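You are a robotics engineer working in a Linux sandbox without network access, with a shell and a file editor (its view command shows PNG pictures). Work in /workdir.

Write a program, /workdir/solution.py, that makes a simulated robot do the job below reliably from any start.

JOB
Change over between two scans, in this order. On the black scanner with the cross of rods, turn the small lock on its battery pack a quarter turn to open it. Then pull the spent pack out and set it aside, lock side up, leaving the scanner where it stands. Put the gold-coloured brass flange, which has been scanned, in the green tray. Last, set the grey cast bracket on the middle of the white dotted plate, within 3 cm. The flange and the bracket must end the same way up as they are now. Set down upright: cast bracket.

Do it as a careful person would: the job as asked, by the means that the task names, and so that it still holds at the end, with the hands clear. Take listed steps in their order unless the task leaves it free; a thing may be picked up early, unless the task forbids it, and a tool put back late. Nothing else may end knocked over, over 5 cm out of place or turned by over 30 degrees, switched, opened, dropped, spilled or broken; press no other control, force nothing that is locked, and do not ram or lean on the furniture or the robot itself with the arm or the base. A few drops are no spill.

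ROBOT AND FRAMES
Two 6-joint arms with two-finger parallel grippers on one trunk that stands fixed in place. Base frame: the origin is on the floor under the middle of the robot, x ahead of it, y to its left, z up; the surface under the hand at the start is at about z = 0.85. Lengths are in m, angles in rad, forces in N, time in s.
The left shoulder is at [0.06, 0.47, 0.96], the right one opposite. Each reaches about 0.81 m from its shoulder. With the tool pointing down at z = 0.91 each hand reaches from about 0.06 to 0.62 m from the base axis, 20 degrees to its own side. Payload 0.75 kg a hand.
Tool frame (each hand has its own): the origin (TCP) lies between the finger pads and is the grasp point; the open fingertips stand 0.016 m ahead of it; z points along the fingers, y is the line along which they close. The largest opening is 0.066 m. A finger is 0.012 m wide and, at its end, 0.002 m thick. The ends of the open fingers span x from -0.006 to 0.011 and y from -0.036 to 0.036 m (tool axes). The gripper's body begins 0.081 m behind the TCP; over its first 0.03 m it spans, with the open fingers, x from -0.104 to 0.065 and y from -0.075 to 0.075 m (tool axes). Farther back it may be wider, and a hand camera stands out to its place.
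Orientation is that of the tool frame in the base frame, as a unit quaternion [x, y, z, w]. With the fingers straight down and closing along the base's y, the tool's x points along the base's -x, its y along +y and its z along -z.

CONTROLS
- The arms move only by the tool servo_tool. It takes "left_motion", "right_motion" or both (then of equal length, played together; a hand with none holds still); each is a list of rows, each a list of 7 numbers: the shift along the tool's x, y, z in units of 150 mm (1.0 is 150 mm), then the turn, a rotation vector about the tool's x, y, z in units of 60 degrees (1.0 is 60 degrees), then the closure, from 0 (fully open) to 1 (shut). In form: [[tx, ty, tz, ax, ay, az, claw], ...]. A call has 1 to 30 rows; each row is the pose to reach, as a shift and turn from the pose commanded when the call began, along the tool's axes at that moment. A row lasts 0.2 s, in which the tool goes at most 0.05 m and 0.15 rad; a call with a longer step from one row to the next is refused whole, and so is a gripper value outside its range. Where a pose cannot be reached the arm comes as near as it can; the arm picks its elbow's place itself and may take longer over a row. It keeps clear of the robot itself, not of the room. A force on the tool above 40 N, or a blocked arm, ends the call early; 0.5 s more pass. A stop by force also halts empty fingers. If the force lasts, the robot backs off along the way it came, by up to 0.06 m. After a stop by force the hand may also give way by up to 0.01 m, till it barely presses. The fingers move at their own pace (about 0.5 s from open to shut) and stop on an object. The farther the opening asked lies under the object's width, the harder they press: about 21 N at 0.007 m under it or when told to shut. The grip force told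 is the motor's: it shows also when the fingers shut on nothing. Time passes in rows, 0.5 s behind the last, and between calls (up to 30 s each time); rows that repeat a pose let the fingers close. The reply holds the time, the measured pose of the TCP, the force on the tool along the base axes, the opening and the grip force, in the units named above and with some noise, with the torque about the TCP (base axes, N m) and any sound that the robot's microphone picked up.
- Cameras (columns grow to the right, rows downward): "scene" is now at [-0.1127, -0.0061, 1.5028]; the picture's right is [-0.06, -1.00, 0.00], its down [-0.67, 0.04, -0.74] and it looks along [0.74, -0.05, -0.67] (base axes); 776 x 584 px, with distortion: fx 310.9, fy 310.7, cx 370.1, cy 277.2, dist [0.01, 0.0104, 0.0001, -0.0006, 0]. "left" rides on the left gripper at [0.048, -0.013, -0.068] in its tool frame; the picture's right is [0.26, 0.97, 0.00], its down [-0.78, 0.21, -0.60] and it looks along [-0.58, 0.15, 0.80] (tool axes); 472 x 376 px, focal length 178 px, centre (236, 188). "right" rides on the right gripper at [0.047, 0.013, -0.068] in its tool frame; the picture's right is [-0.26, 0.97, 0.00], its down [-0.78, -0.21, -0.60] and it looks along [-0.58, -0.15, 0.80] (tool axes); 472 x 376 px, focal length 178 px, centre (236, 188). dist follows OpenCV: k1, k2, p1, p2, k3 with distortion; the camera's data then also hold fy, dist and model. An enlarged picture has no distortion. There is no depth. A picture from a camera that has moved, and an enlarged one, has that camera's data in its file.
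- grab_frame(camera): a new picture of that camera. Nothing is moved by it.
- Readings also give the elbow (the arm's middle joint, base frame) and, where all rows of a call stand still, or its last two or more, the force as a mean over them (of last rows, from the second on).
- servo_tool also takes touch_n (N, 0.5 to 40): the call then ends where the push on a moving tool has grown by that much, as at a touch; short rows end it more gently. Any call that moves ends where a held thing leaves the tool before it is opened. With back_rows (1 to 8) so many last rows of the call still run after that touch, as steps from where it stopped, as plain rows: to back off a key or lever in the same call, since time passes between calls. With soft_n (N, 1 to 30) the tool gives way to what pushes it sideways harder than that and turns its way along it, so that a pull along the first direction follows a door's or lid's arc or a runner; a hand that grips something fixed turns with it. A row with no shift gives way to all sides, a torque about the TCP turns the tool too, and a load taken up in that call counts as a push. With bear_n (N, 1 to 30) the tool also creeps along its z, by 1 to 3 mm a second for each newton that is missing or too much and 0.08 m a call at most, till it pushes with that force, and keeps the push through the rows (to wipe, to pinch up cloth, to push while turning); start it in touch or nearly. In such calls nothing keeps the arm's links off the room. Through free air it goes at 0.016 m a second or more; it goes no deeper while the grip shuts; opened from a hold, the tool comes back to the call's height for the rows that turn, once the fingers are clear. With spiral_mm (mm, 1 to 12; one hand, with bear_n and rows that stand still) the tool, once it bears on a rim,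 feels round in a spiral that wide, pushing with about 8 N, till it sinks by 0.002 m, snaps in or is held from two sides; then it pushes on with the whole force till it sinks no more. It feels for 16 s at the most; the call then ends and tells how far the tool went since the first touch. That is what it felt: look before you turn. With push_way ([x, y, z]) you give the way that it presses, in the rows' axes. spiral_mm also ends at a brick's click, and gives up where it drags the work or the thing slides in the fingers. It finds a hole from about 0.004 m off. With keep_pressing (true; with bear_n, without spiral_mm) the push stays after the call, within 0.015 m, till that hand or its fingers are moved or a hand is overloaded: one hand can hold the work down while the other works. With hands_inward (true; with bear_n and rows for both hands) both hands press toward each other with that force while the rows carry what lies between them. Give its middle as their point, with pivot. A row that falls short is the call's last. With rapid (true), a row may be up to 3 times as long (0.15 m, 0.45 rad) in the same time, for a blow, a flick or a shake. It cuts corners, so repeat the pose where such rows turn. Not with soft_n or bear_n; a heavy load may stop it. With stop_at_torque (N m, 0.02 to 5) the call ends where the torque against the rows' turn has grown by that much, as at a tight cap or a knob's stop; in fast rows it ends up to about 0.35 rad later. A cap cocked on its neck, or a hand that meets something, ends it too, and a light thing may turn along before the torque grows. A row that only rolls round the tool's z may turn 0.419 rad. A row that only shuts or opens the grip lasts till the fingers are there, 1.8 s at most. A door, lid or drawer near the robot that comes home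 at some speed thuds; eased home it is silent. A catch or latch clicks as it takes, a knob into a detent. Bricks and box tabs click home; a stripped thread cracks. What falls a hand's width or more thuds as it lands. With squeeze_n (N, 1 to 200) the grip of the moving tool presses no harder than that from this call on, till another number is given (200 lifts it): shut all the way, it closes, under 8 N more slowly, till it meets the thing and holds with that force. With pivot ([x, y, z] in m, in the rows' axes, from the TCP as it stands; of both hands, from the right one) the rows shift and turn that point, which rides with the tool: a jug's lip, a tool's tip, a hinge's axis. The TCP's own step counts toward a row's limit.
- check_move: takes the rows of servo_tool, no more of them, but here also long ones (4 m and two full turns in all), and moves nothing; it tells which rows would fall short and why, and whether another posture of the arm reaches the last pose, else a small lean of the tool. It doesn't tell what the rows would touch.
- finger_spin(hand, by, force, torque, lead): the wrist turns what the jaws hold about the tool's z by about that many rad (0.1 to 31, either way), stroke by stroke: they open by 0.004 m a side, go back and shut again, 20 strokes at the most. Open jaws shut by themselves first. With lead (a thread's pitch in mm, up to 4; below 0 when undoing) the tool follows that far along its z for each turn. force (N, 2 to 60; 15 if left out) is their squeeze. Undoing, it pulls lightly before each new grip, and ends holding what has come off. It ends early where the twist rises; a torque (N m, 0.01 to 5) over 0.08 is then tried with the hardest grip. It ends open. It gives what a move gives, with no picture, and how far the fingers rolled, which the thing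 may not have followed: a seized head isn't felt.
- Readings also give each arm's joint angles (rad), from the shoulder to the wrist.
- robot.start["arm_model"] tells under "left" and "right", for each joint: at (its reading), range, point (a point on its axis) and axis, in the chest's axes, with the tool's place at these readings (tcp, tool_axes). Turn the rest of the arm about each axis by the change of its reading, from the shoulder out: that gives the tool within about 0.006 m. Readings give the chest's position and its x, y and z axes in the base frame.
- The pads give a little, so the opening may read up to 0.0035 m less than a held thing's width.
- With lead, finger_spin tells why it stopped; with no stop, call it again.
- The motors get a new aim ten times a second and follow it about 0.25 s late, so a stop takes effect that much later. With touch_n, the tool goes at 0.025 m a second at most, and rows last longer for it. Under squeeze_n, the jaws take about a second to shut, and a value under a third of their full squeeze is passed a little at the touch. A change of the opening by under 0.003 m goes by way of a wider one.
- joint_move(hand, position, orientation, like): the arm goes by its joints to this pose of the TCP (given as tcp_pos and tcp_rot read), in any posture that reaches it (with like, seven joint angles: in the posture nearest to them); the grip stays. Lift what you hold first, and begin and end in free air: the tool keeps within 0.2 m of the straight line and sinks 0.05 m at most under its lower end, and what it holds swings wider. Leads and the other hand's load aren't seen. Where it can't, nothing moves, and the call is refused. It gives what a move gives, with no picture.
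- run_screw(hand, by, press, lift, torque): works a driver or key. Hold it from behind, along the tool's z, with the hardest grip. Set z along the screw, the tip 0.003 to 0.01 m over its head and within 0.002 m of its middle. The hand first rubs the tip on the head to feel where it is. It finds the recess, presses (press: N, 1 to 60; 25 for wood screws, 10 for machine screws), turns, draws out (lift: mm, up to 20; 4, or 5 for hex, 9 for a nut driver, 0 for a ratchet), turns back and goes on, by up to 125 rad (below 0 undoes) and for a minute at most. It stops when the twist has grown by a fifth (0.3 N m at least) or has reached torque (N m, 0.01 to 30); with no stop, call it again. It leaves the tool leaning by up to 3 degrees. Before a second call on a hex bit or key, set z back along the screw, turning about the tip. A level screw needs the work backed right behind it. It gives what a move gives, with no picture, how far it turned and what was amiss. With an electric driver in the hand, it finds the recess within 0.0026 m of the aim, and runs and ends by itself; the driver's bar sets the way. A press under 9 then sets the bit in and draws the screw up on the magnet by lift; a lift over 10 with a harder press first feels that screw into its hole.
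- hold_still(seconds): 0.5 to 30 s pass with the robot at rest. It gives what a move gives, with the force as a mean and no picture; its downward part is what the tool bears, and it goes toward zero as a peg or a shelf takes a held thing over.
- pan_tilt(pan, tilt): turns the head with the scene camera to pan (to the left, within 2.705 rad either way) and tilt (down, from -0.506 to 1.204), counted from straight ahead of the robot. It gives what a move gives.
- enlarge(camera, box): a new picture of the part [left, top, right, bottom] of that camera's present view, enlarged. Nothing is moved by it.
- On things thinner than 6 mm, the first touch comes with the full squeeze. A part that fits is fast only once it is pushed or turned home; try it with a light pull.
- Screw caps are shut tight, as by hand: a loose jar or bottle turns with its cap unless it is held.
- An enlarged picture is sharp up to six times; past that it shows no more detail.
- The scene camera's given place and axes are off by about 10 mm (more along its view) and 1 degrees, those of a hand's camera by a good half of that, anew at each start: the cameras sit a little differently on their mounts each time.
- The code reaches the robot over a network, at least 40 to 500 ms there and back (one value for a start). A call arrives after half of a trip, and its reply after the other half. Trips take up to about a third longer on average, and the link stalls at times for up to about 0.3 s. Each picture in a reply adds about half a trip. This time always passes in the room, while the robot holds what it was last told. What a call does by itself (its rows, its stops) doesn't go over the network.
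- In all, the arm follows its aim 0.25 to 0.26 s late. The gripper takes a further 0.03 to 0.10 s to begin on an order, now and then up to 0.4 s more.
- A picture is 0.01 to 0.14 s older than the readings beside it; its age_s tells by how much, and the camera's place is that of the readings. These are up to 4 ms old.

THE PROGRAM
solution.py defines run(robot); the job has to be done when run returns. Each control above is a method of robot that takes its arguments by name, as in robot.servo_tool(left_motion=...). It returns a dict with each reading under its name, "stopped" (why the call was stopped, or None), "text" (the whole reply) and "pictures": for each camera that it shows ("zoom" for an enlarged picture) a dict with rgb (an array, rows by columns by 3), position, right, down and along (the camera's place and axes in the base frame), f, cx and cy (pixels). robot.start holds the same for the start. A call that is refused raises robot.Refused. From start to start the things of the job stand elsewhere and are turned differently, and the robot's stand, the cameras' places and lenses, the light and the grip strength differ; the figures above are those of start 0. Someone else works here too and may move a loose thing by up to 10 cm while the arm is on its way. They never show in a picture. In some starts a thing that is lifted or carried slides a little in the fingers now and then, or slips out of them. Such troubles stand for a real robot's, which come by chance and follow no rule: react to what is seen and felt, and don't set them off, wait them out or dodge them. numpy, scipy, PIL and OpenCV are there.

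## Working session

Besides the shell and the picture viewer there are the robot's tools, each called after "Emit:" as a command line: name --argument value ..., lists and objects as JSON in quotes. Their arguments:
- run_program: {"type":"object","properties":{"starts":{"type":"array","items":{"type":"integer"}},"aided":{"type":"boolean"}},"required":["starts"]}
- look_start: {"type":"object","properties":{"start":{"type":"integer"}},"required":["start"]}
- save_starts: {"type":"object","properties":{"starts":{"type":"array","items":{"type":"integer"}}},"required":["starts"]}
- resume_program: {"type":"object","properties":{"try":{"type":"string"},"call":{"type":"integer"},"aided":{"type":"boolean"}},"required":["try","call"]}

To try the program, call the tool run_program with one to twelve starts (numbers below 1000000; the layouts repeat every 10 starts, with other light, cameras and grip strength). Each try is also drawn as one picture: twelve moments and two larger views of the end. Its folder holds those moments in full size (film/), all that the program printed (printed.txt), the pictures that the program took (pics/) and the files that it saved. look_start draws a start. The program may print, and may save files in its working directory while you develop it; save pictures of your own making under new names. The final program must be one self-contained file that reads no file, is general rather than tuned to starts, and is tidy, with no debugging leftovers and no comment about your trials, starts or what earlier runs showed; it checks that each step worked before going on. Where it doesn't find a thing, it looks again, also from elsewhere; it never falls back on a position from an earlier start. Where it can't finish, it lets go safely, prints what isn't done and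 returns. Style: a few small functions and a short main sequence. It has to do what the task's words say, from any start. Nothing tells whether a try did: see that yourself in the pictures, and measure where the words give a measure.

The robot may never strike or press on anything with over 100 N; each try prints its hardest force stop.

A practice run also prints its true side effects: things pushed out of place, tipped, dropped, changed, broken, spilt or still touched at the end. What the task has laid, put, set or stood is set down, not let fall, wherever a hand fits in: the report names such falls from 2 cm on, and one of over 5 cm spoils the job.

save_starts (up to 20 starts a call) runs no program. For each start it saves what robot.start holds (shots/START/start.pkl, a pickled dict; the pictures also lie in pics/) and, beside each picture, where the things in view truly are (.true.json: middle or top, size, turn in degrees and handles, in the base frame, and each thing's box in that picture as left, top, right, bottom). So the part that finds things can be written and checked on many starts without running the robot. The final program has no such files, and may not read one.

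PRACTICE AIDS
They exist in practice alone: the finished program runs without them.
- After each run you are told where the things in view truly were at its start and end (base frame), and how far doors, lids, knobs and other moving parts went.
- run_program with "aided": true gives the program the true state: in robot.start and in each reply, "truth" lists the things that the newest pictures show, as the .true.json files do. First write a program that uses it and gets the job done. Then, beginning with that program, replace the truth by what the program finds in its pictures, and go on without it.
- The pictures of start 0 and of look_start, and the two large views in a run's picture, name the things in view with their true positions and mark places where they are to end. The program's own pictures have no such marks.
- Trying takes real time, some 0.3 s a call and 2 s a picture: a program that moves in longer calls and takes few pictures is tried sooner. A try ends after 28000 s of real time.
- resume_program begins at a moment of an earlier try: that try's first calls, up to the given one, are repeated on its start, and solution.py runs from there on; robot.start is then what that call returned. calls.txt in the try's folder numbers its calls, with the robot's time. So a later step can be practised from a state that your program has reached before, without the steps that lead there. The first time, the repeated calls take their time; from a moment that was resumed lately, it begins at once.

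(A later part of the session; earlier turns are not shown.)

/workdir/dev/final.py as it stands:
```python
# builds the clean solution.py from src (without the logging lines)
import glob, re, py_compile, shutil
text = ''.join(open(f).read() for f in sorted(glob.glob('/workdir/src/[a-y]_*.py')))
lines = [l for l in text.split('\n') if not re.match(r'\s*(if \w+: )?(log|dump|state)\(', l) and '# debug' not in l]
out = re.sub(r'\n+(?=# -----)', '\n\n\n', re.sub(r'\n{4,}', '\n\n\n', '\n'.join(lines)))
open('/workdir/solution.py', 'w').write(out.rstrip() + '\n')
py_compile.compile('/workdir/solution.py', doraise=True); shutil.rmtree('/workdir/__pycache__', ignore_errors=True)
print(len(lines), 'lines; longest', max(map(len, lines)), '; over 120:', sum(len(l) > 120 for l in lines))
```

```bash
cd /workdir; python3 dev/final.py; wc -l solution.py; sed -n 1,420p solution.py
```

```text
1115 lines; longest 120 ; over 120: 0
1114 solution.py
"""Change-over between two scans: unlock and remove the scanner's battery pack,
put the brass flange in the green tray, set the cast bracket on the dotted plate.

Things are found by fitting edge models to pictures: roughly with the head camera,
then exactly with a hand camera that is first calibrated on its own fingers.
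"""
import contextlib
import itertools
from collections import namedtuple

import cv2
import numpy as np
from scipy import ndimage
from scipy.spatial import ConvexHull
from scipy.spatial.transform import Rotation as Rot

MM, DEG = 0.001, np.pi / 180
UP = np.array([0.0, 0.0, 1.0])
BENCH = 0.85


class Failed(Exception):
    """A step that cannot be finished."""


class Hitch(Failed):
    """A slip or a hold-up, after which the step can be begun again."""


class Pose(namedtuple("Pose", "pos rot")):
    """A place and an orientation."""

    def at(self, points):
        return self.pos + self.rot.apply(points)

    def local(self, points):
        return self.rot.inv().apply(points - self.pos)

    def times(self, other):
        return Pose(self.at(other.pos), self.rot * other.rot)

    def inverse(self):
        return Pose(self.local(np.zeros(3)), self.rot.inv())

    def shifted(self, by):
        return Pose(self.pos + by, self.rot)

    def swung(self, rot, about):
        return Pose(about + rot.apply(self.pos - about), rot * self.rot)

    def angle_to(self, other):
        return (self.rot * other.rot.inv()).magnitude()

    @property
    def yaw(self):
        return bearing(self.rot.apply([1, 0, 0]))

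    @property
    def axis(self):
        return self.rot.apply(UP)

    @property
    def fallen(self):
        return self.axis[2] < 0.5


def turn(angle):
    return Rot.from_rotvec(angle * UP)


def wrap(angle):
    return (angle + np.pi) % (2 * np.pi) - np.pi


def length(vector):
    return np.linalg.norm(vector, axis=-1)


def apart(a, b):
    """The distance between two points as seen from above."""
    return length((a - b)[:2])


def bearing(vector):
    return np.arctan2(vector[1], vector[0])


def lattice(centre, half, step):
    """Points that fill a box."""
    axes = [np.linspace(-h, h, int(2 * h / step + 1.5)) for h in half]
    return centre + np.stack(np.meshgrid(*axes), -1).reshape(-1, 3)


ORIGIN = Pose(np.zeros(3), turn(0))


# ---------------------------------------------------------------- edge models (in mm)

class Shape:
    """Points along the edges of convex solids and of flat marks (bright on their left)."""

    def __init__(self, solids=(), marks=(), spacing=3.0):
        edges, self.hulls = [], []
        for corners in solids:
            hull = ConvexHull(corners)
            self.hulls.append(hull.equations * [1, 1, 1, MM])
            for face, others in enumerate(hull.neighbors):
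                for k, other in enumerate(others):
                    n1, n2 = hull.equations[[face, other], :3]
                    if other > face and n1 @ n2 < 0.9999:
                        edges.append((*hull.points[np.delete(hull.simplices[face], k)], n1, n2, False))
        for line, normal in marks:
            line = np.array(line, float)
            edges += [(a, b, normal, normal, True) for a, b in zip(line, line[1:])]
        samples = []
        for a, b, *rest in edges:
            count = max(1, int(length(b - a) / spacing + 0.37))
            way = (b - a) / length(b - a)
            samples += [((a + (b - a) * (k + 0.5) / count) * MM, way, *rest) for k in range(count)]
        self.points, self.ways, self.n1, self.n2, self.marked = map(np.array, zip(*samples))

    def seen_from(self, eye):
        """Indices of the points that show as an edge from this place (own frame)."""
        sight = eye - self.points
        sight /= length(sight)[:, None]
        f1, f2 = (self.n1 * sight).sum(1), (self.n2 * sight).sum(1)
        crease = (self.n1 * self.n2).sum(1) < 0.8
        seen = np.where(self.marked, f1 > 0.25, (f1 * f2 < 0) | (crease & (f1 > 0)))
        start = self.points + 2 * MM * sight
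        for planes in self.hulls:
            rate = sight @ planes[:, :3].T + 1e-12
            reach = -(start @ planes[:, :3].T + planes[:, 3] + 0.2 * MM) / rate
            seen &= np.where(rate < 0, reach, 0).max(1).clip(0) > np.where(rate > 0, reach, 9).min(1)
        return np.flatnonzero(seen)


def box(xs, ys, zs):
    return np.array(list(itertools.product(xs, ys, zs)), float)


def ring(centre, radius, normal=UP, count=12):
    """A closed polygon, anticlockwise about the normal."""
    u = np.cross(normal, [0.6, 0.48, 0.64])
    angles = np.linspace(0, 2 * np.pi, count + 1)[:, None]
    return centre + radius * (np.cos(angles) * u + np.sin(angles) * np.cross(normal, u)) / length(u)


def disc(start, end, radius, count=24):
    axis = np.subtract(end, start) / length(np.subtract(end, start))
    return np.vstack([ring(centre, radius, axis, count)[1:] for centre in (start, end)])


def hole(centre, radius, count=8):
    return ring(centre, radius, UP, count)[::-1], UP


def fingers(gap):
    """The fingers' outline as the hand camera sees it (tool frame)."""
    lines = ([(7.3, 0, 16), (-2.4, 0, 16), (-15.5, 3.6, -20)],
             [(13.3, 15.4, -14), (7.3, 2.3, 16)],
             [(-0.4, 2.3, -6), (-9.1, 4.8, -30)])
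    marks = [([(x, side * (gap / 2 / MM + y), z) for x, y, z in line][::-side], np.array([0.6, 0, -0.8]))
             for side in (1, -1) for line in lines]
    return Shape(marks=marks, spacing=1.5)


def octagon(half_x, half_y, z):
    """A closed section of the pack, anticlockwise."""
    right = np.array([(half_x - 4, -half_y), (half_x, 4 - half_y), (half_x, half_y - 4), (half_x - 4, half_y)])
    return np.c_[np.vstack([right, -right, right[0]]) + [0, 11], np.full(9, z)]


def stripe(start, end, across):
    """The two long edges of a light stripe on an upright face."""
    normal = np.cross(end - start, across)
    return [([start, end], normal / length(normal)), ([end + across, start + across], normal / length(normal))]


# Scanner and pack: origin on the pack's top under the lock, y toward the letter A and away from the rods.
LETTER = [([(x, 12.05 + y, 0) for x, y in line + line[:1]], UP) for line in (
    [(6.07, 0), (1.54, 12.45), (-1.54, 12.45), (-6.07, 0), (-3.48, 0), (-2.38, 3.18), (2.38, 3.18), (3.48, 0)],
    [(1.78, 5.14), (-1.78, 5.14), (0, 10.53)])]
DOTS = [(ring((0, -103, -44.4) + 79 * rod + 8.4 * face, 5.1, face, 8), face)
        for rod in np.array([(1, 0, 0), (-1, 0, 0), UP])
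        for face in np.array([(0, 1, 0), (0, -1, 0), np.cross(rod, (0, 1, 0)), np.cross((0, 1, 0), rod)], float)]
RIM = octagon(18.2, 25.3, -8.8)
BAND = [edge for a, b in zip(RIM, RIM[1:]) for edge in stripe(a, b, 2.5 * UP)]
RIBS = [edge for side in (1, -1) for y in range(1, 22, 5)
        for edge in stripe(*(np.array([18 * side, y - 1.1 * side, z]) for z in (-12, -22)), [0, 2.2 * side, 0])]
CAP = np.vstack([octagon(15.1, 22.1, 0), octagon(18.1, 25.2, -6.3)])
PACK_MARKS = LETTER * 3 + BAND + RIBS + [(ring(1.9 * UP, 8.2, UP, 16), UP)]
PACK_EDGES = Shape([np.vstack([CAP, octagon(18.1, 25.2, -30)])], PACK_MARKS, spacing=2.5)
SCANNER_EDGES = Shape(marks=LETTER + DOTS, spacing=2)
SCANNER_DETAIL = Shape([CAP], PACK_MARKS + DOTS, spacing=2.5)
WING_EDGES = Shape([box((-9.8, 9.8), (-1.8, 1.8), (1.8, 12))], spacing=1)

# The other things: origin under their middle.
FLANGE_EDGES = Shape(
    [disc((0, 0, 0), (0, 0, 9.5), 40, 32), disc((0, 0, 9.5), (0, 0, 40), 20)],
    [hole((0, 0, 40), 13, 16)] + [hole(turn(k * 60 * DEG).apply([30, 0, 9.5]), 3.5) for k in range(6)])
PLATE_EDGES = Shape(
    [box((-64.8, 64.8), (-49.5, 49.5), (2, 16))],
    [hole((-51.2 + 13 * i, -27.2 + 13.4 * j, 16), 2.7, 4) for i in range(9) for j in range(6)], spacing=4)
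BRACKET_EDGES = Shape(
    [box((-44.3, 44.3), (-29.4, 29.4), (0.5, 9.6)), box((35.5, 44.3), (-29.4, 29.4), (0.5, 63.3)),
     [(x, y, z) for y in (-4.1, 4.1) for x, z in ((-35.8, 9.6), (35.5, 9.6), (35.5, 58.1))],
     disc((-30.8, -18.5, 9.6), (-30.8, -18.5, 16.8), 8.4), disc((35.5, 18.6, 42.5), (26, 18.6, 42.5), 8.3)])
TRAY_EDGES = Shape(
    [box((-110, 110), (-80, 80), (1, 42.5))],
    [([(x * 106.7, y * 76.7, 42.5) for x, y in ((1, 1), (1, -1), (-1, -1), (-1, 1), (1, 1))], UP)], spacing=8)


# ---------------------------------------------------------------- pictures

class View:
    """A picture without distortion, with its camera's place."""

    def __init__(self, picture, mount=None):
        self.rgb, self.f = picture["rgb"], picture["f"]
        self.centre = np.array([picture["cx"], picture["cy"]]) - 0.5
        self.size = np.array(self.rgb.shape[1::-1])
        axes = np.array([picture["right"], picture["down"], picture["along"]])
        self.camera = Pose(np.array(picture["position"]), Rot.from_matrix(axes.T))
        if mount:
            self.camera = self.camera.times(mount)
        self.grey = np.sqrt(self.rgb.mean(2, dtype=np.float32) / 255)
        self.slope = [ndimage.gaussian_filter(self.grey, 1.0, order=order) for order in ((0, 1), (1, 0))]

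    def project(self, points):
        local = (points - self.camera.pos) @ self.camera.rot.as_matrix()
        return local[..., :2] / local[..., 2:].clip(1e-3) * self.f + self.centre

    def on_level(self, point, z):
        """Where the line of sight through the point meets a level plane."""
        sight = point - self.camera.pos
        return point + sight * (z - point[2]) / sight[2]

    def inside(self, pixels):
        return ((pixels > 2) & (pixels < self.size - 3)).all(-1)

    def outline(self, shape, pose):
        """The shape's visible edge points, their pixels and the unit vectors across the edges."""
        index = shape.seen_from(pose.local(self.camera.pos))
        pixels = self.project(pose.at(shape.points[index]))
        way = self.project(pose.at(shape.points[index] + 1e-4 * shape.ways[index])) - pixels
        return index, pixels, way[:, ::-1] * [1, -1] / (length(way)[:, None] + 1e-9)

    def edge_maps(self, slack):
        """For 16 directions, signed and unsigned: how well an edge shows within slack pixels."""
        gx, gy = self.slope
        size = np.hypot(gx, gy) + 1e-6
        kernel = np.ones((2 * slack + 1,) * 2, np.uint8)
        maps = [cv2.dilate(size / (size + 0.008) * ((gx * np.cos(a) + gy * np.sin(a)) / size).clip(0) ** 8, kernel)
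                for a in np.arange(16, dtype=np.float32) * np.pi / 8]
        return np.array(maps + [np.maximum(maps[k], maps[k - 8]) for k in range(16)])

    def nearest_edges(self, pixels, across, marked, reach):
        """How far across each model edge the picture's edge lies, and how clear it is (0 to 1)."""
        steps = np.arange(-reach - 1, reach + 1.01, 0.5)
        where = (pixels[:, None] + steps[:, None] * across[:, None]).T[::-1]
        gx, gy = (ndimage.map_coordinates(g, where, order=1).T for g in self.slope)
        rise = gx * across[:, :1] + gy * across[:, 1:]
        rise = np.where(marked[:, None], rise, abs(rise))
        rise *= rise ** 2 / (gx ** 2 + gy ** 2 + 1e-12)
        left, mid, right = rise[:, :-4], rise[:, 2:-2], rise[:, 4:]
        clear = np.where((mid >= rise[:, 1:-3]) & (mid >= rise[:, 3:-1]), mid.clip(0), 0)
        clear /= clear + np.where(marked, 0.02, 0.008)[:, None]
        best = np.arange(len(pixels)), (clear * np.exp(-0.5 * (steps[2:-2] / reach) ** 2)).argmax(1)
        between = (right - left) / (2 * (2 * mid - left - right).clip(1e-6))
        return steps[2:-2][best[1]] + between[best].clip(-0.5, 0.5), clear[best]


def search(shape, view, spots, rots, slack, anchor=(0, 0, 0), keep=4):
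    """The likeliest poses that put the shape's anchor point on one of the spots."""
    if not len(spots):
        return []
    maps, found = view.edge_maps(slack), []
    width = 0.2 * length(spots[0] - view.camera.pos)  # within a tile this wide the shape looks much the same
    tiles = np.unique(np.floor(spots[:, :2] / width), axis=0, return_inverse=True)[1].ravel()
    for tile, rot in itertools.product(set(tiles), rots):
        places = spots[tiles == tile] - rot.apply(anchor)
        index, _, across = view.outline(shape, Pose(places.mean(0), rot))
        layer = np.round(bearing(across.T) * 8 / np.pi).astype(int) % 16 + 16 * ~shape.marked[index]
        for every, kept in ((len(index) // 40 + 1, 30), (1, 1)):
            pixels = view.project(places[:, None] + rot.apply(shape.points)[index[::every]])
            u, v = np.round(pixels).clip(0, view.size - 1).astype(int).transpose(2, 0, 1)
            scores = (maps[layer[::every], v, u] * view.inside(pixels)).sum(1) / max(len(index), 1)
            places = places[np.argsort(-scores)[:kept]]
        found.append((scores.max(), Pose(places[0], rot)))
    best = []
    for _, pose in sorted(found, key=lambda item: -item[0]):
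        if all(length(pose.pos - p.pos) > 0.008 or pose.angle_to(p) > 0.3 for p in best):
            best.append(pose)
        if len(best) == keep:
            break
    return best


def refine(shape, views, guess, doubt, reaches=(5, 4, 3, 2, 2, 2)):
    """Fits the pose to the edges; doubt is the guess's spread (x, y, z, then turns). Gives (match, pose)."""
    def moved(x):
        return Pose(guess.pos + x[:3] * doubt[:3], Rot.from_rotvec(x[3:] * doubt[3:]) * guess.rot)

    doubt, x, match = np.array(doubt), np.zeros(6), 0.0
    for reach in reaches:
        poses, rows = [moved(x + step) for step in np.vstack([np.zeros(6), 0.01 * np.eye(6)])], []
        for view in views:
            index, pixels, across = view.outline(shape, poses[0])
            use = view.inside(pixels)
            if use.any():
                index, pixels, across = index[use], pixels[use], across[use]
                rates = [((view.project(p.at(shape.points[index])) - pixels) * across).sum(1) / 0.01 for p in poses[1:]]
                rows.append(np.column_stack([*rates, *view.nearest_edges(pixels, across, shape.marked[index], reach)]))
        if sum(map(len, rows)) < 8:
            return 0.0, guess
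        rates, off, clear = np.split(np.vstack(rows), [6, 7], axis=1)
        step = np.zeros((6, 1))
        for scale in (reach, reach / 2, reach / 3):
            weighted = rates * clear ** 2 / (1 + ((off - rates @ step) / scale) ** 2)
            step = np.linalg.solve(weighted.T @ rates + 2 * np.eye(6), weighted.T @ off - 2 * x[:, None])
        x += step.ravel()
        match = np.mean(clear * np.exp(-0.5 * ((off - rates @ step) / 1.2) ** 2))
    return match, moved(x)


def best_fit(shape, views, guesses, doubt):
    fits = (refine(shape, views, guess, doubt) for guess in guesses)
    return max(fits, key=lambda fit: fit[0], default=(0.0, None))


def enlarged(robot, camera, whole, point, focal, mount):
    """A closer picture round the point, with about this focal length."""
    half = whole.size / np.clip(focal / whole.f, 1.05, 6) / 2
    middle = np.clip(whole.project(point), half, whole.size - half)
    reply = robot.enlarge(camera=camera, box=[int(v) for v in (*(middle - half), *(middle + half))])
    return View(reply["pictures"]["zoom"], mount)


# ---------------------------------------------------------------- the things

def tinted(low, high, window):
    def mask(view):
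        hued = cv2.inRange(cv2.cvtColor(view.rgb, cv2.COLOR_RGB2HSV), (low, 80, 25), (high, 255, 255))
        return cv2.blur(hued, (int(window * view.f),) * 2) > 40
    return mask


def white_on_dark(view):
    size = int(0.014 * view.f)
    ground = cv2.morphologyEx(view.grey, cv2.MORPH_OPEN, np.ones((size, size)))
    return (view.grey - ground > 0.15) & (cv2.blur(view.grey, (3 * size,) * 2) < 0.72)


def near_edges(view):
    return cv2.blur(np.hypot(*view.slope), (int(0.04 * view.f),) * 2) > 0.005


def tipped(tilts, count):
    """Turns that tip a thing by each of these angles, in so many directions."""
    return [Rot.from_rotvec(turn(k * 2 * np.pi / count).apply([0, tilt * DEG, 0]))
            for tilt in tilts for k in range(count)]


class Thing:
    """What is known of a thing beforehand (mm, degrees).

    level: its origin's height over the bench; hint: marks the pixels that may show its anchor point;
    yaws: the turns to try; boxes: the room it takes; holds: (cost, point, heading of the hand, width) for gripping it;
    falls: how it may lie after a slip; detail: its edges from close by.
    """

    def __init__(self, name, edges, anchor, hint, yaws, boxes, level=0, holds=(), falls=(), detail=None):
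        self.name, self.edges, self.hint, self.detail = name, edges, hint, detail or edges
        self.level, self.anchor, self.boxes = level * MM, np.array(anchor) * MM, np.array(boxes) * MM
        self.upright = [turn(yaw * DEG) for yaw in yaws]
        self.fallen = [rot * fall for rot in self.upright for fall in falls]
        self.holds = [(cost, np.array(point) * MM, heading * DEG, width * MM) for cost, point, heading, width in holds]


SCANNER = Thing("scanner", SCANNER_EDGES, (0, 17, 0), white_on_dark, range(0, 360, 5), level=137, detail=SCANNER_DETAIL,
                boxes=[[(-46, 46), (-120, 40), (-137, -25)], [(-87, 87), (-115, -50), (-137, -30)],
                       [(-10, 10), (-113, -93), (-25, 43)]])
PACK = Thing("battery pack", PACK_EDGES, (0, 11, -15), near_edges, range(0, 360, 10), level=30,
             boxes=[[(-19, 19), (-15, 36), (-30, 12)]], falls=tipped([90], 4),
             holds=[(1, (0, 11, -11), 0, 50), (1, (0, 11, -11), 180, 50), (0, (0, 11, -11), -90, 36),
                    (0, (0, 11, -11), 90, 36), (0.5, (0, 18, -11), 90, 36), (2, (0, 24, -11), 90, 36)])
FLANGE = Thing("flange", FLANGE_EDGES, (0, 0, 20), tinted(12, 32, 0.05), range(0, 60, 15),
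               boxes=[[(-40, 40), (-40, 40), (0, 40)]], falls=tipped(range(15, 140, 12), 12),
               holds=[(0, (0, 0, 29), heading, 40) for heading in range(0, 360, 20)])
BRACKET = Thing("bracket", BRACKET_EDGES, (10, 0, 20), near_edges, range(0, 360, 10),
                boxes=[[(-45, 45), (-30, 30), (0, 64)]], falls=tipped([17], 4), holds=[(0, (13, 0, 27), 0, 8)])
PLATE = Thing("plate", PLATE_EDGES, (0, 0, 16), near_edges, range(0, 180, 6), boxes=[[(-65, 65), (-50, 50), (0, 16)]])
TRAY = Thing("tray", TRAY_EDGES, (0, 0, 30), tinted(42, 85, 0.14), range(0, 180, 4),
             boxes=[[(-110, 110), (-80, 80), (0, 4)],
                    [(-110, -106), (-80, 80), (0, 43)], [(106, 110), (-80, 80), (0, 43)],
                    [(-110, 110), (-80, -76), (0, 43)], [(-110, 110), (76, 80), (0, 43)]])


class Head:
    """The scene camera."""

    def __init__(self, robot):
        self.robot, self.mount, self.pan, self.whole = robot, ORIGIN, None, None

    def face(self, pan):
        if pan != self.pan:
            self.robot.pan_tilt(pan=pan, tilt=0.7)
            self.robot.hold_still(seconds=0.5)
            self.pan, self.whole = pan, View(self.robot.grab_frame(camera="scene")["pictures"]["scene"])

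    def view(self, point, focal):
        return enlarged(self.robot, "scene", self.whole, point, focal, self.mount)

    @staticmethod
    def fit(thing, view, guess):
        tilt = 5 * DEG if thing.fallen else DEG
        return refine(thing.edges, [view], guess, [10 * MM, 10 * MM, 8 * MM, tilt, tilt, 4 * DEG], (7, 5, 4, 3, 2, 2))

    def check(self, thing, guess):
        """(match, pose) from a close picture of where the thing seems to be; a fallen one must show better."""
```

```bash
cd /workdir; sed -n 420,800p solution.py
```

```text
        """(match, pose) from a close picture of where the thing seems to be; a fallen one must show better."""
        view = self.view(guess.at(thing.anchor), 1100 if thing is TRAY else 1700)
        match, pose = self.fit(thing, view, guess)
        if not thing.fallen:  # standing on the bench tells its distance better than its size does
            anchor = pose.at(thing.anchor)
            pose = pose.shifted(view.on_level(anchor, BENCH + thing.level + thing.anchor[2]) - anchor)
        return (match, Pose(pose.pos, turn(pose.yaw))) if pose.axis[2] > np.cos(8 * DEG) else (match - 0.1, pose)

    def candidates(self, thing, centre, half, rots):
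        """(match, pose) for what may be the thing, level with the centre and within half of it."""
        centre = centre + UP * thing.anchor[2]
        view, spots = self.view(centre, 850), lattice(centre, (half, half, 0), 3.5 * MM)
        spots = spots[view.inside(view.project(spots))]
        u, v = view.project(spots).round().astype(int).T
        spots = spots[ndimage.binary_dilation(thing.hint(view))[v, u]]
        guesses = search(thing.edges, view, spots, rots, 3, thing.anchor, keep=6)
        return [self.fit(thing, view, guess) for guess in guesses]

    def find(self, thing, centres, half, rots, last=None):
        """The thing's pose, or None if it doesn't show.
        Less of it need show where it was last, but for the pack: its empty seat looks a little like it."""
        match, pose = self.check(thing, last) if last else (0.0, None)
        if match > 0.55:
            return pose
        fits = [(match + 0.1 * bool(last and thing is not PACK and apart(pose.pos, last.pos) < 0.015), pose)]
        rough = [fit for centre in centres for fit in self.candidates(thing, centre, half, rots)]
        for match, pose in sorted(rough, key=lambda fit: -fit[0])[:3]:
            if match > 0.33 and max(fit[0] for fit in fits) < 0.6:
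                fits.append(self.check(thing, pose))
        match, pose = max(fits, key=lambda fit: fit[0])
        return pose if match > 0.46 else None

    def agree(self, seen, exact):
        """Corrects the camera's aim by a point that a hand has measured."""
        camera = self.whole.camera.times(self.mount)
        seen, exact = (camera.local(point) / length(camera.local(point)) for point in (seen, exact))
        self.mount = Pose(self.mount.pos, self.mount.rot * Rot.from_rotvec(np.cross(seen, exact)))


# ---------------------------------------------------------------- arms

UPPER, FORE, HAND = 0.306, 0.300, 0.200             # link lengths
REACH, OPEN = 0.592, 0.066                          # shoulder to wrist, finger gap
HIGH = BENCH + 0.24                                 # the hands travel above everything on the bench
FRICTION = np.array([1.5, 13, 4, 1, 3, 1]) * 1e-3   # how far each joint trails its command
LIMITS = np.array([3, 3, 3, 1.9, 2.08, 2.98])       # how far each joint is turned at most
ALIGNED = 0.27                                      # the wrist's bend below which it may flip over
STRETCHED = 0.95                                    # the elbow's bend below which friction reads as a great force
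QUARTER = Rot.from_euler("y", 90 * DEG)


def pointing(heading, tilt):
    """Fingers tilted from straight down toward the heading, with the hand camera on the low side."""
    return Rot.from_euler("ZY", [heading, np.pi - tilt])


class Arm:
    """One arm; its commands allow for the sag and the friction of its joints."""

    def __init__(self, robot, side):
        self.robot, self.side = robot, side
        self.shoulder = np.array([0.06, 0.47 if side == "left" else -0.47, 0.96])
        self.read(robot.start)
        self.command, self.claw, self.held = self.pose, 0.0, 0.0
        self.lead, self.heading = np.zeros(6), np.zeros(6)
        self.mount, self.lean = None, turn(0)

    def read(self, reply):
        self.pose = Pose(np.array(reply[self.side + "_tcp_pos"]), Rot.from_quat(reply[self.side + "_tcp_rot"]))
        self.gap, self.squeeze = reply[self.side + "_finger_gap"], reply[self.side + "_gripper_force"]

    def wrist(self, pose):
        return pose.pos - HAND * pose.axis - self.shoulder

    def joints(self, pose):
        wrist = self.wrist(pose)
        bend = np.arccos(min((wrist @ wrist - UPPER ** 2 - FORE ** 2) / (2 * UPPER * FORE), 0.9999))
        dip = -np.arctan2(wrist[2], length(wrist[:2])) - np.arctan2(FORE * np.sin(bend), UPPER + FORE * np.cos(bend))
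        hand = Rot.from_euler("ZY", [bearing(wrist), dip + bend]).inv() * pose.rot * QUARTER.inv()
        return np.r_[bearing(wrist), dip, bend, hand.as_euler("XYX")]

    def tool(self, q):
        upper, fore = Rot.from_euler("ZY", q[:2]), Rot.from_euler("ZY", [q[0], q[1] + q[2]])
        rot = fore * Rot.from_euler("XYX", q[3:]) * QUARTER
        wrist = self.shoulder + upper.apply([UPPER, 0, 0]) + fore.apply([FORE, 0, 0])
        return Pose(wrist + rot.apply([0, 0, HAND]), rot)

    def within_reach(self, pose):
        """The pose, drawn back toward the shoulder if it is too far."""
        wrist = self.wrist(pose)
        return pose.shifted(wrist * [1, 1, 0] * min(0, np.sqrt(REACH ** 2 - wrist[2] ** 2) / length(wrist[:2]) - 1))

    def servo(self, poses):
        """Commands the poses in one call. Tells whether it ended early."""
        shifts = [self.command.inverse().times(pose) for pose in poses]
        rows = [[*(shift.pos / 0.15), *(shift.rot.as_rotvec() / (60 * DEG)), self.claw] for shift in shifts]
        reply = self.robot.servo_tool(**{self.side + "_motion": np.array(rows).tolist()})
        self.read(reply)
        stop = reply["stopped"] or "out of reach" in reply["text"] or length(poses[-1].pos - self.pose.pos) > 0.07
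        self.command = self.pose if stop else poses[-1]
        return stop

    def play(self, poses):
        """Commands any number of poses, minding the load: fingers that go slack get time to close on what is left."""
        for first in range(0, len(poses), 30):
            stop = self.servo(poses[first:first + 30])
            if self.held and self.squeeze < 8:
                stop = self.servo([self.command] * 5) or stop
            if self.gap < 0.7 * self.held:
                self.held = 0.0
                raise Hitch(f"the {self.side} hand has lost its hold")
            if stop:
                return stop

    def drive(self, changes, pace):
        """Turns the joints by one change after the other; a pace of 1 is about 0.2 m/s."""
        aim, heading, poses = self.joints(self.command), self.heading, []
        steps = [(self.joints(self.pose) + self.lead - aim, 1.0)]
        for change in changes:
            moving, before = abs(change) > 0.002, heading
            heading = np.where(moving, np.sign(change), heading * (change != 0))
            if aim[2] + sum(step[2] for step, _ in steps) < STRETCHED + 0.1 and moving[1] != moving[2]:
                heading[1:3] = np.where(moving[1:3], 1, 0.4) * heading[1:3][moving[1:3]]
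            steps += [((heading - before) * FRICTION, 1.0), (change, pace)]
        for step, speed in steps:
            probe = [self.tool(aim + step * k / 4) for k in range(5)]
            size = max(max(length(a.pos - b.pos) / 0.04, a.angle_to(b) / 0.13) for a, b in zip(probe, probe[1:]))
            count = int(np.ceil(4 * size / speed - 0.01))
            poses += [self.tool(aim + step * (k + 1) / count) for k in range(count)]
            aim = aim + step
        stop = self.play(poses + [self.tool(aim)])
        if not stop:
            self.lead, self.heading = wrap(aim - self.joints(self.pose)), heading
        return stop

    def stairs(self, start, end):
        """Joint angles on the way to the end. Near full stretch the shoulder and the elbow take turns where they
        turn against each other, the one that lifts first: together their friction would pass for a push."""
        way, points = [], np.linspace(start, end, 2 + int(abs(end - start)[1] / 0.035))
        if np.prod((end - start)[1:3]) < 0 and abs(end - start)[1:3].min() > 0.002:
                if min(a[2], b[2]) < STRETCHED:
                    corner, rot = self.tool(np.r_[(a[0] + b[0]) / 2, np.minimum(a, b)[1:]]), self.tool((a + b) / 2).rot
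                    way += [a, self.joints(Pose(corner.at(-HAND * UP) + rot.apply(HAND * UP), rot)), b]
        return [q for q, before in zip(way + [end], [start] + way) if (q != before).any()]

    def move(self, *targets, pace=1.0):
        """Goes through the targets. Friction can pass for a push, so a stop isn't the end while the hand gets on."""
        path = np.array([self.joints(target) for target in targets]).clip(-LIMITS, LIMITS)
        for stops in range(12):
            start, way = self.pose, [self.joints(self.pose)]
            for end in path:
                way += self.stairs(way[-1], end)
            if not self.drive(np.diff(way, axis=0), pace / 2 if stops else pace):
                return
            if stops > 1 and length(self.pose.pos - start.pos) < 3 * MM:
                break
            path = path[length(path - self.joints(self.pose)).argmin():]
        raise Hitch(f"the {self.side} arm is held up")

    def settle(self, target, within=2 * MM, pace=0.5, tries=5):
        """Goes to the target; what is left is made up without the shoulder, which sticks the most."""
        self.move(target, pace=pace)
        free = np.eye(6)[[0, 2, 4]]
        for _ in range(tries):
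            q, miss = self.joints(self.pose), target.pos - self.pose.pos
            if length(miss) < within:
                break
            rates = np.column_stack([(self.tool(q + 1e-3 * joint).pos - self.tool(q).pos) / 1e-3 for joint in free])
            change = np.linalg.solve(rates, miss) @ free if length(miss) < 8 * MM else self.joints(target) - q
            self.drive([change], pace)

    def travel(self, target):
        """Goes up, across and down to the target, unless that is close by."""
        close = length(target.pos - self.pose.pos) < 0.06 and target.angle_to(self.pose) < 20 * DEG
        over = [self.within_reach(pose.shifted(UP * max(0, HIGH - pose.pos[2]))) for pose in (self.pose, target)]
        self.move(*([] if close else over), target)

    def backed(self, pose, by):
        """A pose this much higher on the fingers' way in, which ends steeply."""
        return self.within_reach(pose.shifted(by * UP - by ** 2 / 0.08 * pose.axis * [1, 1, 0]))

    def stand(self, heading, out, tilt=0.0):
        return Pose(self.shoulder + turn(heading).apply([out, 0, 0.17]), pointing(heading, tilt))

    def park(self):
        home = self.stand(-55 * DEG if self.side == "left" else 0.0, 0.15)
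        if length(home.pos - self.pose.pos) > 0.03:
            self.travel(home)

    def open(self, gap=OPEN):
        self.claw, self.held = 1 - gap / OPEN, 0.0
        self.play([self.command] * 3)

    def shut(self):
        self.claw = 1.0
        for _ in range(2):
            if not self.play([self.command] * 3):
                break
        return self.gap

    def picture(self):
        return View(self.robot.grab_frame(camera=self.side)["pictures"][self.side], self.mount)

    def closer(self, whole, point, focal):
        return enlarged(self.robot, self.side, whole, point, focal, self.mount)

    def calibrate(self):
        """Finds how the hand camera sits on its mount, from where it shows the fingers."""
        shape, heading = fingers(self.gap), self.joints(self.pose)[0]
        for tilt in (60, 20, 85):
            self.move(self.stand(heading, 0.3, tilt * DEG))
            whole = self.picture()
            guesses = search(shape, whole, lattice(self.pose.pos, [0.015] * 3, 1.5 * MM), [self.pose.rot], 3)
            views = [whole, self.closer(whole, self.pose.pos, 320)]
            match, seen = best_fit(shape, views, guesses, [6 * MM] * 3 + [0.6 * DEG] * 3)
            if match > 0.42:
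                self.mount = whole.camera.inverse().times(self.pose).times(seen.inverse()).times(whole.camera)
                return
        raise Failed(f"the {self.side} hand camera doesn't show the fingers")

    def as_seen(self, pose):
        """A pose as the hand camera shows it: the hand leans a little from how it is read."""
        return pose.swung(self.lean.inv(), self.pose.pos)

    def locate(self, thing, guess, half):
        """The thing's exact pose as this hand sees it within half of the guess, or None.
        A slight lean is the hand's own; a greater one is the thing's."""
        whole, guess, small = self.picture(), self.as_seen(guess), thing in (SCANNER, PACK)
        close = self.closer(whole, guess.at(thing.anchor), (420 if small else 260) if half < 0.03 else 300)
        spots = lattice(guess.at(thing.anchor), (half, half, min(half, 0.02)), 2.5 * MM)
        ends = (0, np.pi) if thing is PACK and half > 0.03 else (0,)  # from afar, the pack's ends look alike
        rots = [turn(k * 4 * DEG) * guess.rot * turn(end) for k in range(-2, 3) for end in ends]
        guesses = search(thing.detail, whole, spots[close.inside(close.project(spots))], rots, 2, thing.anchor, keep=6)
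        match, pose = best_fit(thing.detail, [whole, close], guesses, [8 * MM] * 3 + [3 * DEG] * 3)
        if match < (0.39 if small or guess.fallen else 0.5):  # the lock's wing may hide the letter
            return None
        if length(np.cross(self.lean.apply(pose.axis), UP)) < 8 * DEG:
            self.lean = Rot.from_rotvec(np.cross(pose.axis, UP))
        return pose.swung(self.lean, self.pose.pos)


# ---------------------------------------------------------------- planning

PAD = np.array([2, 0, 9]) * MM  # the part of the fingers that grips
HAND_POINTS = MM * np.vstack([lattice(centre, half, 14) for centre, half in (
    ((-1, 0, -22), (14, 45, 6)), ((-2, 0, -55), (22, 60, 14)), ((1, 0, -92), (32, 75, 16)),  # fingers and their rail
    ((53, 0, -77), (8, 22, 8)), ((-83, 0, -108), (24, 22, 20)),                              # cameras
    ((0, 0, -200), (25, 25, 7)))])                                                           # wrist


def clearance(points, room):
    """How near the points come to the room's boxes; below zero inside one."""
    least = np.inf
    for pose, boxes in room:
        local = pose.local(points)[:, None]
        outside = np.maximum(boxes[..., 0] - local, local - boxes[..., 1])
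        least = min(least, (length(outside.clip(0)) + outside.max(-1).clip(max=0)).min())
    return least


def strain(arm, pose, thing):
    """Grows as the arm nears its limits. It stays well bent under the heavy flange, or friction passes for a push."""
    spare = (0.545 if thing is FLANGE else REACH) - length(arm.wrist(pose))
    if spare < 0:
        return np.inf
    q = arm.joints(pose)
    if q[4] < ALIGNED or (abs(q) > LIMITS - 0.1).any():
        return np.inf
    return (max(0, 0.05 - spare) / 0.025) ** 2 + (max(0, 0.48 - q[4]) / 0.1) ** 2 + 0.5 * q[3] ** 2 + 0.05 * q[5] ** 2


def crowding(arm, pose, room):
    """Grows as the hand nears anything at this pose or just before it."""
    gap = clearance(np.vstack([arm.backed(pose, by).at(HAND_POINTS) for by in (0, 0.03)]), room)
    return (max(0, 0.025 - gap) / 0.008) ** 2 if gap > -0.012 else np.inf


def cheapest(options, *extras):
    """Of (cost, option) pairs, the one that is cheapest with its extra costs, which are slow to work out."""
    best = np.inf, None
    for cost, option in sorted(options, key=lambda pair: pair[0]):
        for extra in extras:
            cost += extra(option) if cost < best[0] else 0
        best = (cost, option) if cost < best[0] else best
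    return best


def pinch(scanner, axis, side, angle):
    """The hand along the axis with its fingertips on the lock's wing, which stands at this angle."""
    across = side * np.cross(axis, turn(scanner.yaw + angle).apply([1, 0, 0]))
    across /= length(across)
    rot = Rot.from_matrix(np.column_stack([np.cross(across, axis), across, axis]))
    height = 3 * MM + abs(rot.apply(np.diag([4, 3, 0]) * MM)[:2, 2]).sum()
    return Pose(scanner.pos + UP * height + axis * [2 * MM, 2 * MM, 0] - rot.apply([2.5 * MM, 0, 16 * MM]), rot)


def plan_pinch(arm, scanner, room):
    """The (axis, side) for turning the lock by a roll of the hand; the wrist rather keeps away from the monitor."""
    def poses(option):
        return [pinch(scanner, *option, angle * DEG) for angle in (0, 45, 95)]

    options = []
    for aside, tilt, side in itertools.product(range(-20, 40, 10), range(0, 54, 2), (1, -1)):
        option = pointing(bearing(scanner.pos - arm.shoulder) + aside * DEG, tilt * DEG).apply(UP), side
        if np.ptp([arm.joints(pose)[5] for pose in poses(option)]) < np.pi:
            worst = max(strain(arm, pose, SCANNER) for pose in poses(option))
            options.append(((tilt / 20) ** 2 + max(0, 1 - aside / 10) + worst, option))
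    _, option = cheapest(options, lambda option: max(crowding(arm, pose, room) for pose in poses(option)))
    if option is None:
        raise Failed("the lock is out of reach")
    return option


def grips(thing, fallen):
    """(cost, hand in the thing's frame, width) for all ways to grip it.
    The bracket is gripped clear of its wall, a fallen flange by its rim."""
    tilts = range(30, 115, 6) if fallen else range(18 if thing is BRACKET else 0, 62, 3)
    holds, rolls = thing.holds, (0, np.pi) if fallen or thing is BRACKET else (0,)
    if fallen and thing is FLANGE:
        holds = [(0, turn(heading).apply([-0.031, 0, 0.005]), heading, 0.0095) for _, _, heading, _ in holds]
        tilts, rolls = (90,), (np.pi / 2, -np.pi / 2)
    for (cost, point, heading, width), tilt, roll in itertools.product(holds, tilts, rolls):
        rot = pointing(heading, tilt * DEG) * turn(roll)
        yield cost + (min(tilt, 60) / 25) ** 2 + abs(roll) / 4, Pose(point - rot.apply(PAD), rot), width


def stances(arm, grip, goal):
    """The thing's poses at a goal: that is a pose itself, or else a point to stand on, turned as suits the arm.
    Held by its rim, it is set on its edge, from where it rocks upright."""
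    if isinstance(goal, Pose):
        return [goal]
    if length(goal - arm.shoulder) > REACH + 0.8 * HAND:
        return []
    heading, by_rim = bearing(grip.rot.apply([-0.01, 0, 1])), abs(grip.rot.apply([0, 1, 0])[2]) > 0.9
    lean = Rot.from_euler("ZYZ", [bearing(goal - arm.shoulder), 48 * DEG * by_rim, -heading])
    return [Pose(goal + 0.03 * by_rim * UP, turn(aside * DEG) * lean) for aside in (-40, -20, 0, 20, 40)]


def plan_put(arm, thing, grip, goals, room, *extras):
    """(cost, hand) for setting a thing, gripped like this, down at the best of the (cost, goal, headroom) given."""
    puts = [(cost, pose.times(grip), headroom) for cost, goal, headroom in goals for pose in stances(arm, grip, goal)]
    options = [(cost + max(strain(arm, put, thing), strain(arm, put.shifted(UP * headroom), thing)), put)
               for cost, put, headroom in puts]
    return cheapest(options, lambda put: crowding(arm, put, room), *extras)


def plan_grip(arms, thing, pose, goals, room):
    """The (arm, hand in the thing's frame, width) that suits both taking the thing and setting it down.
    An arm that is already there is preferred; far out, an arm can hardly lift the flange."""
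    def taking(arm, hand):
        away = length(arm.pose.pos - pose.pos) > 0.2
        too_far = max(0, length(arm.wrist(hand)) - 0.5) * (thing is FLANGE)
        return 10 * away + (too_far / 0.008) ** 2 + strain(arm, hand, thing)

    def putting(option):
        arm, grip, _ = option
        alike = arm, *grip.local(np.outer([0, 1], UP)).round(3).ravel()
        if alike not in costs:
            costs[alike] = plan_put(arm, thing, grip, goals, room)[0]
        return costs[alike]

    costs = {}
    options = [(cost + taking(arm, pose.times(grip).shifted(UP * 0.01)), (arm, grip, width))
               for arm in arms for cost, grip, width in grips(thing, pose.fallen)]
    _, option = cheapest(options, lambda option: crowding(option[0], pose.times(option[1]), room), putting)
    if option is None:
        raise Failed(f"the {thing.name} is out of reach")
    return option


def route(arm, put, load, room):
    """The lowest way to above put on which the hand and its load (points, tool frame) stay clear, or None."""
    start = arm.pose
    about = (arm.joints(put) - arm.joints(start)) @ [1, 0, 0, 0, 0, -1]
    twist = about + wrap((put.rot * start.rot.inv()).as_rotvec()[2] - about)
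    tip = (turn(-twist) * put.rot * start.rot.inv()).as_rotvec()
    count = 2 + int(max(length(put.pos - start.pos) / 0.03, abs(twist) / 0.25, length(tip) / 0.25))
    line = [Pose(start.pos + part * (put.pos - start.pos), turn(part * twist) * Rot.from_rotvec(part * tip) * start.rot)
            for part in np.linspace(0, 1, count)]
    at_first = clearance(start.at(load) + 0.03 * UP, room)
```

```bash
cd /workdir; sed -n 800,1115p solution.py
```

```text
    at_first = clearance(start.at(load) + 0.03 * UP, room)
    margins = [min(0.014, at_first + apart(pose.pos, start.pos) / 3) for pose in line]
    for top in max(start.pos[2], put.pos[2] + 0.02) + np.arange(0, 0.1, 0.01):
        way = [arm.within_reach(pose.shifted(UP * (top - pose.pos[2]))) for pose in line]
        if all(clearance(pose.at(load), room) >= margin and clearance(pose.at(HAND_POINTS), room) > 0.003
               for pose, margin in zip(way, margins)):
            joints = np.array([arm.joints(pose) for pose in way])
            smooth = abs(np.diff(joints, axis=0)).max() < 1 and joints[:, 4].min() > 0.8 * ALIGNED
            return way if smooth and apart(way[-1].pos, put.pos) < 0.008 else None
    return None


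def plan_carry(arm, thing, grip, goals, room):
    """Where the hand is to set down the thing that it holds, and its way there: the lower, the better."""
    def climb(put):
        way = route(arm, put, load, room)
        return 30 * (way[0].pos[2] - arm.pose.pos[2]) if way else np.inf

    load = grip.local(thing.edges.points[::2])
    _, put = plan_put(arm, thing, grip, goals, room, climb)
    if put is None:
        raise Hitch(f"there is no clear way for the {thing.name}")
    return put, route(arm, put, load, room)


# ---------------------------------------------------------------- the job

class Cell:
    """The robot, and where it last saw each thing."""

    def __init__(self, robot):
        self.head, self.left, self.right = Head(robot), Arm(robot, "left"), Arm(robot, "right")
        self.places = {}

    def glance(self, thing):
        """Looks round the thing's last place and on the bench under it; gives None if it doesn't show there."""
        last, level = self.places.get(thing), BENCH + thing.level + 5 * MM
        centres = last and [np.r_[last.pos[:2], level]] + ([last.pos] if last.pos[2] > level + 0.04 else [])
        pose = last and self.head.find(thing, centres, 0.14, thing.upright, last)
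        if pose:
            self.places[thing] = pose
        return pose

    def find(self, thing):
        """Where the thing is now: if need be, with the arms out of the way and the head turned."""
        pose, rots = self.glance(thing), thing.upright + thing.fallen * (thing in self.places)
        centres = np.array([(0.52, 0.25, BENCH), (0.5, -0.22, BENCH)]) + UP * (thing.level + 5 * MM)
        for pan in (0.1, -0.15, 0.3):
            if not pose:
                self.left.park()
                self.right.park()
                self.head.face(pan)
                pose = self.head.find(thing, centres, 0.27, rots)
        if not pose:
            raise Failed(f"the {thing.name} is not to be seen on the bench")
        self.places[thing] = pose
        return pose

    def room(self, without=None):
        """What a hand must keep clear of: the things, the bench, the monitor to the left of all of them,
        and the rail along the bench's front, which ends to the left of whatever lies that far forward."""
        scanner_y, spots = self.places[SCANNER].pos[1], [pose.pos for pose in self.places.values()]
        left = max([scanner_y + 0.14] + [y + 0.09 for _, y, _ in spots])
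        rail = max([scanner_y - 0.18] + [y + 0.045 for x, y, _ in spots if x < 0.39])
        fixed = np.array([[(0.2, 1), (-1, 1), (0, BENCH)], [(0.3, 1), (left, 1), (0, 2)],
                          [(0.2, 0.38), (rail, 1), (0, BENCH + 0.05)]])
        return [(pose, thing.boxes) for thing, pose in self.places.items() if thing is not without] + [(ORIGIN, fixed)]

    def free_spots(self, thing, near):
        """Goals on the bare bench, the cheaper the nearer to this point."""
        room, radius = self.room(thing), 0.015 + abs(thing.boxes[0, :2]).max()
        body = lattice(UP * 0.013, (radius, radius, 0.011), 0.011)
        body = body[length(body[:, :2]) < radius + 0.003]
        return [(20 * apart(spot, near), spot + UP * thing.level, 0.02)
                for spot in lattice([0.52, 0.05, BENCH], (0.12, 0.4, 0), 0.02) if clearance(spot + body, room) > 0.001]


def approach(cell, thing, plan):
    """Brings a hand close over the thing, following it if it is moved. plan(pose) gives the arm and its pose on the
    thing (in the thing's frame) and may give more. Gives the thing's exact pose and that plan."""
    pose = cell.find(thing)
    for _ in range(5):
        arm, grip, *_ = plan(pose)
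        (cell.left if arm is cell.right else cell.right).park()
        arm.travel(arm.backed(pose.times(grip), 0.075))
        seen = cell.glance(thing)
        if seen and length(seen.pos - pose.pos) > 0.025:
            pose = seen
            continue
        pose = arm.locate(thing, seen or pose, 0.055)
        if pose:
            if seen and thing is not PACK:
                cell.head.agree(seen.at(thing.anchor), pose.at(thing.anchor))
            cell.places[thing] = pose
            chosen = plan(pose)
            if chosen[0] is not arm:
                continue
            arm.travel(arm.backed(pose.times(chosen[1]), 0.065))
            arm.settle(arm.backed(pose.times(chosen[1]), 0.032), within=4 * MM)
            pose = arm.locate(thing, pose, 0.008)
        if pose:
            cell.places[thing] = pose
            return pose, chosen
        arm.park()
        pose = cell.find(thing)
    raise Failed(f"the hand camera doesn't find the {thing.name}")


def lock_angle(arm, scanner):
    """How far the lock's wing is turned from shut."""
    whole = arm.picture()
    close = arm.closer(whole, scanner.pos, 560)
    _, pack = refine(SCANNER.detail, [whole, close], arm.as_seen(scanner), [4 * MM] * 3 + [3 * DEG] * 3)
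    rots = [pack.rot * turn(angle * DEG) for angle in range(-6, 100, 3)]
    guesses = search(WING_EDGES, close, pack.pos[None], rots, 2)
    _, wing = best_fit(WING_EDGES, [close], guesses, [0.6 * MM] * 3 + [DEG, DEG, 5 * DEG])
    return wrap(wing.yaw - pack.yaw)


def turn_wing(arm, poses):
    """Pinches the wing at the first pose, turns it through the others and draws back. Slanted fingers get deep
    enough only once they are nearly shut. A light push keeps the scanner from turning along."""
    slant = abs(poses[0].rot.apply([0, 1, 0])[2])
    arm.move(arm.backed(poses[0], 0.028))
    arm.open(0.014 + 0.007 * slant)
    arm.settle(poses[0].shifted(-0.013 * poses[0].axis), within=1.5 * MM)
    arm.settle(poses[0], within=3 * MM, pace=0.2, tries=1)
    if slant > 0.4:
        arm.open(0.01)
        arm.settle(poses[0], pace=0.2, tries=0)
    if 0.001 < arm.shut() < 0.011:
        arm.move(*(pose.shifted(-0.005 * UP) for pose in poses[1:]), pace=0.5)
    arm.open(0.016)
    arm.move(arm.backed(arm.pose, 0.04), pace=0.5)
    arm.open()


def open_lock(cell):
    def plan(scanner):
        option = plan_pinch(arm, scanner, cell.room())
        return arm, scanner.inverse().times(pinch(scanner, *option, 0)), option

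    arm = cell.left
    for enough in np.array([87, 87, 84, 80, 80]) * DEG:
        scanner, (_, _, option) = approach(cell, SCANNER, plan)
        angle = lock_angle(arm, scanner)
        if angle > enough:
            return
        turn_wing(arm, [pinch(scanner, *option, a) for a in np.linspace(angle, 94 * DEG, 7)])
        scanner = arm.locate(SCANNER, scanner, 0.012)
        if scanner and lock_angle(arm, scanner) > enough:
            cell.places[SCANNER] = scanner
            return
    raise Failed("the lock doesn't open")


def take(cell, thing, arms, goals):
    """Grips the thing and lifts it a little. Gives the arm, and its pose in the thing's frame."""
    def plan(pose):
        return plan_grip(arms, thing, pose, goals(), cell.room(thing))

    seen_as = thing if thing in cell.places else SCANNER  # the pack, while it is still in the scanner
    pose, (arm, grip, width) = approach(cell, seen_as, plan)
    cell.places[thing], target = pose, pose.times(grip)
    arm.settle(arm.backed(target, 0.016), within=3 * MM)
    for higher in (0, 0.004, 0.008):
        arm.settle(target.shifted(UP * higher), within=3 * MM, pace=0.25, tries=2)
        arm.held, before = width, arm.pose
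        if arm.shut() < width + 0.003:
            break
        arm.open()
    else:
        raise Hitch(f"the fingers don't get round the {thing.name}")
    gripped = arm.pose
    arm.move(*(arm.within_reach(gripped.shifted(UP * lift)) for lift in (0.01, 0.022)), pace=0.25)
    return arm, pose.inverse().times(Pose(before.pos, gripped.rot))


def carry(cell, arm, thing, grip, goals, onto):
    """Carries the held thing low to just over its goal, following that if it is moved. Gives where it is to stand."""
    for _ in range(3):
        put, way = plan_carry(arm, thing, grip, goals(), cell.room(thing))
        arm.settle(way[0], within=6 * MM, tries=1)
        arm.move(*way[1:], pace=0.6)
        known = cell.places.get(onto)
        if not onto or not cell.glance(onto) or apart(cell.places[onto].pos, known.pos) < 0.012:
            break
    arm.settle(put.shifted(UP * 0.012), within=4 * MM, pace=0.3, tries=2)
    return put.times(grip.inverse())


def set_down(arm):
    """Lowers the load till it goes no deeper, eases off, lets go and draws back."""
    start, lead = arm.pose, arm.lead
    for step in [0.02] + [0.011] * 16:
        height = arm.pose.pos[2]
        arm.move(start.shifted(UP * (height - step - start.pos[2])), pace=0.12)
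        if arm.pose.pos[2] > height - 0.003:
            break
    arm.lead = lead
    arm.move(arm.pose.shifted(-0.004 * UP))
    arm.open()
    arm.move(arm.backed(arm.pose, 0.03), arm.backed(arm.pose, 0.06), pace=0.5)


def bring(cell, thing, arms, goals, is_there, onto=None):
    """Takes the thing to one of its goals, again and again till it is seen to stand there."""
    for _ in range(5):
        arm, grip = take(cell, thing, arms, goals)
        cell.places[thing] = carry(cell, arm, thing, grip, goals, onto)
        set_down(arm)
        pose = arm.locate(thing, cell.places[thing], 0.02)
        arm.park()
        pose = cell.places[thing] = pose or cell.find(thing)
        if onto:
            cell.find(onto)
        if pose.axis[2] > np.cos(5 * DEG) and is_there(pose):
            return
    raise Failed(f"the {thing.name} doesn't stay where it belongs")


def lying_spots(cell, spots):
    """Goals from which a fallen pack is easy to stand up: its lock to one side, with room for the hand there."""
    arm, pack, room = cell.left, cell.places[PACK], cell.room(PACK)
    for (_, spot, headroom), side in itertools.product(spots, (105, -105)):
        heading = bearing(spot - arm.shoulder) + side * DEG
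        hand = Pose(np.r_[spot[:2], pack.at(PACK.anchor)[2]], pointing(heading + np.pi, 56 * DEG))
        rot = turn(heading - bearing(pack.axis)) * pack.rot
        goal = Pose(hand.pos - rot.apply(PACK.anchor), rot)
        if apart(goal.pos, pack.pos) > 0.06 or goal.angle_to(pack) > 30 * DEG:
            yield 6 + strain(arm, hand, PACK) + crowding(arm, hand, room), goal, headroom


def remove_pack(cell):
    def goals():
        spots = [goal for goal in cell.free_spots(PACK, seat) if apart(goal[1], seat) > 0.12]
        return spots + (list(lying_spots(cell, spots)) if PACK in cell.places and cell.places[PACK].fallen else [])

    pack = PACK in cell.places and cell.find(PACK)
    if pack and pack.axis[2] > 0.99 and pack.pos[2] > BENCH + 0.1:  # it has slipped back into the scanner
        cell.places[SCANNER] = cell.places.pop(PACK)
        open_lock(cell)
    for thing in (TRAY, PLATE, FLANGE, BRACKET):
        cell.find(thing)
    seat = cell.places[SCANNER].pos
    bring(cell, PACK, [cell.left], goals, lambda pose: abs(pose.pos[2] - BENCH - PACK.level) < 0.015)


def stopovers(cell, thing):
    """Goals within reach of both hands, for when the true goal is too far for the one that holds the thing."""
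    return [(cost + 12, *rest) for cost, *rest in cell.free_spots(thing, [0.45, 0, BENCH]) if cost < 3]


def move_flange(cell):
    def goals():
        return [(20 * abs(x) + 60 * abs(y), cell.places[TRAY].at([x, y, z]), 0.055)
                for x, y, z in lattice(UP * 0.004, (0.045, 0.016, 0), 0.016)] + stopovers(cell, FLANGE)

    def in_tray(pose):
        return (abs(cell.places[TRAY].local(pose.pos)) < (0.08, 0.05, 0.025)).all()

    cell.find(TRAY)
    bring(cell, FLANGE, [cell.right, cell.left], goals, in_tray, TRAY)


def move_bracket(cell):
    def goals():
        return [(0, cell.places[PLATE].at(PLATE.anchor), 0.025)] + stopovers(cell, BRACKET)

    cell.find(PLATE)
    bring(cell, BRACKET, [cell.right], goals, lambda pose: apart(pose.pos, cell.places[PLATE].pos) < 0.018, PLATE)


def get_ready(cell):
    """The left hand may be beside the monitor or the cell's post, so it goes straight back and in before it swings."""
    back = cell.left.pose.shifted([min(0, 0.16 - cell.left.pose.pos[0]), 0, 0])
    cell.left.move(back, cell.left.stand(cell.left.joints(back)[0], 0.15), pace=0.7)
    for arm in (cell.left, cell.right):
        arm.park()
        arm.calibrate()


def clear_hands(cell):
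    """Sets down what a hand still holds, and draws both hands back."""
    for arm in (cell.left, cell.right):
            if arm.held:
                set_down(arm)
            arm.open()
            arm.park()


def see_through(cell, step):
    """Does a step; after a hitch the hands are cleared and it is begun again."""
    for _ in range(4):
        try:
            return step(cell)
        except Hitch:
            clear_hands(cell)
    return step(cell)


def run(robot):
    cell = Cell(robot)
    steps = [(get_ready, "getting ready"), (open_lock, "opening the lock"), (remove_pack, "setting the pack aside"),
             (move_flange, "putting the flange in the tray"), (move_bracket, "setting the bracket on the plate")]
    for done, (step, _) in enumerate(steps):
        try:
            see_through(cell, step)
        except Exception as trouble:
            clear_hands(cell)
            print(f"Stopped: {trouble}. Not done: {', '.join(name for _, name in steps[done:])}.")
            return
    print("The change-over is done.")
```

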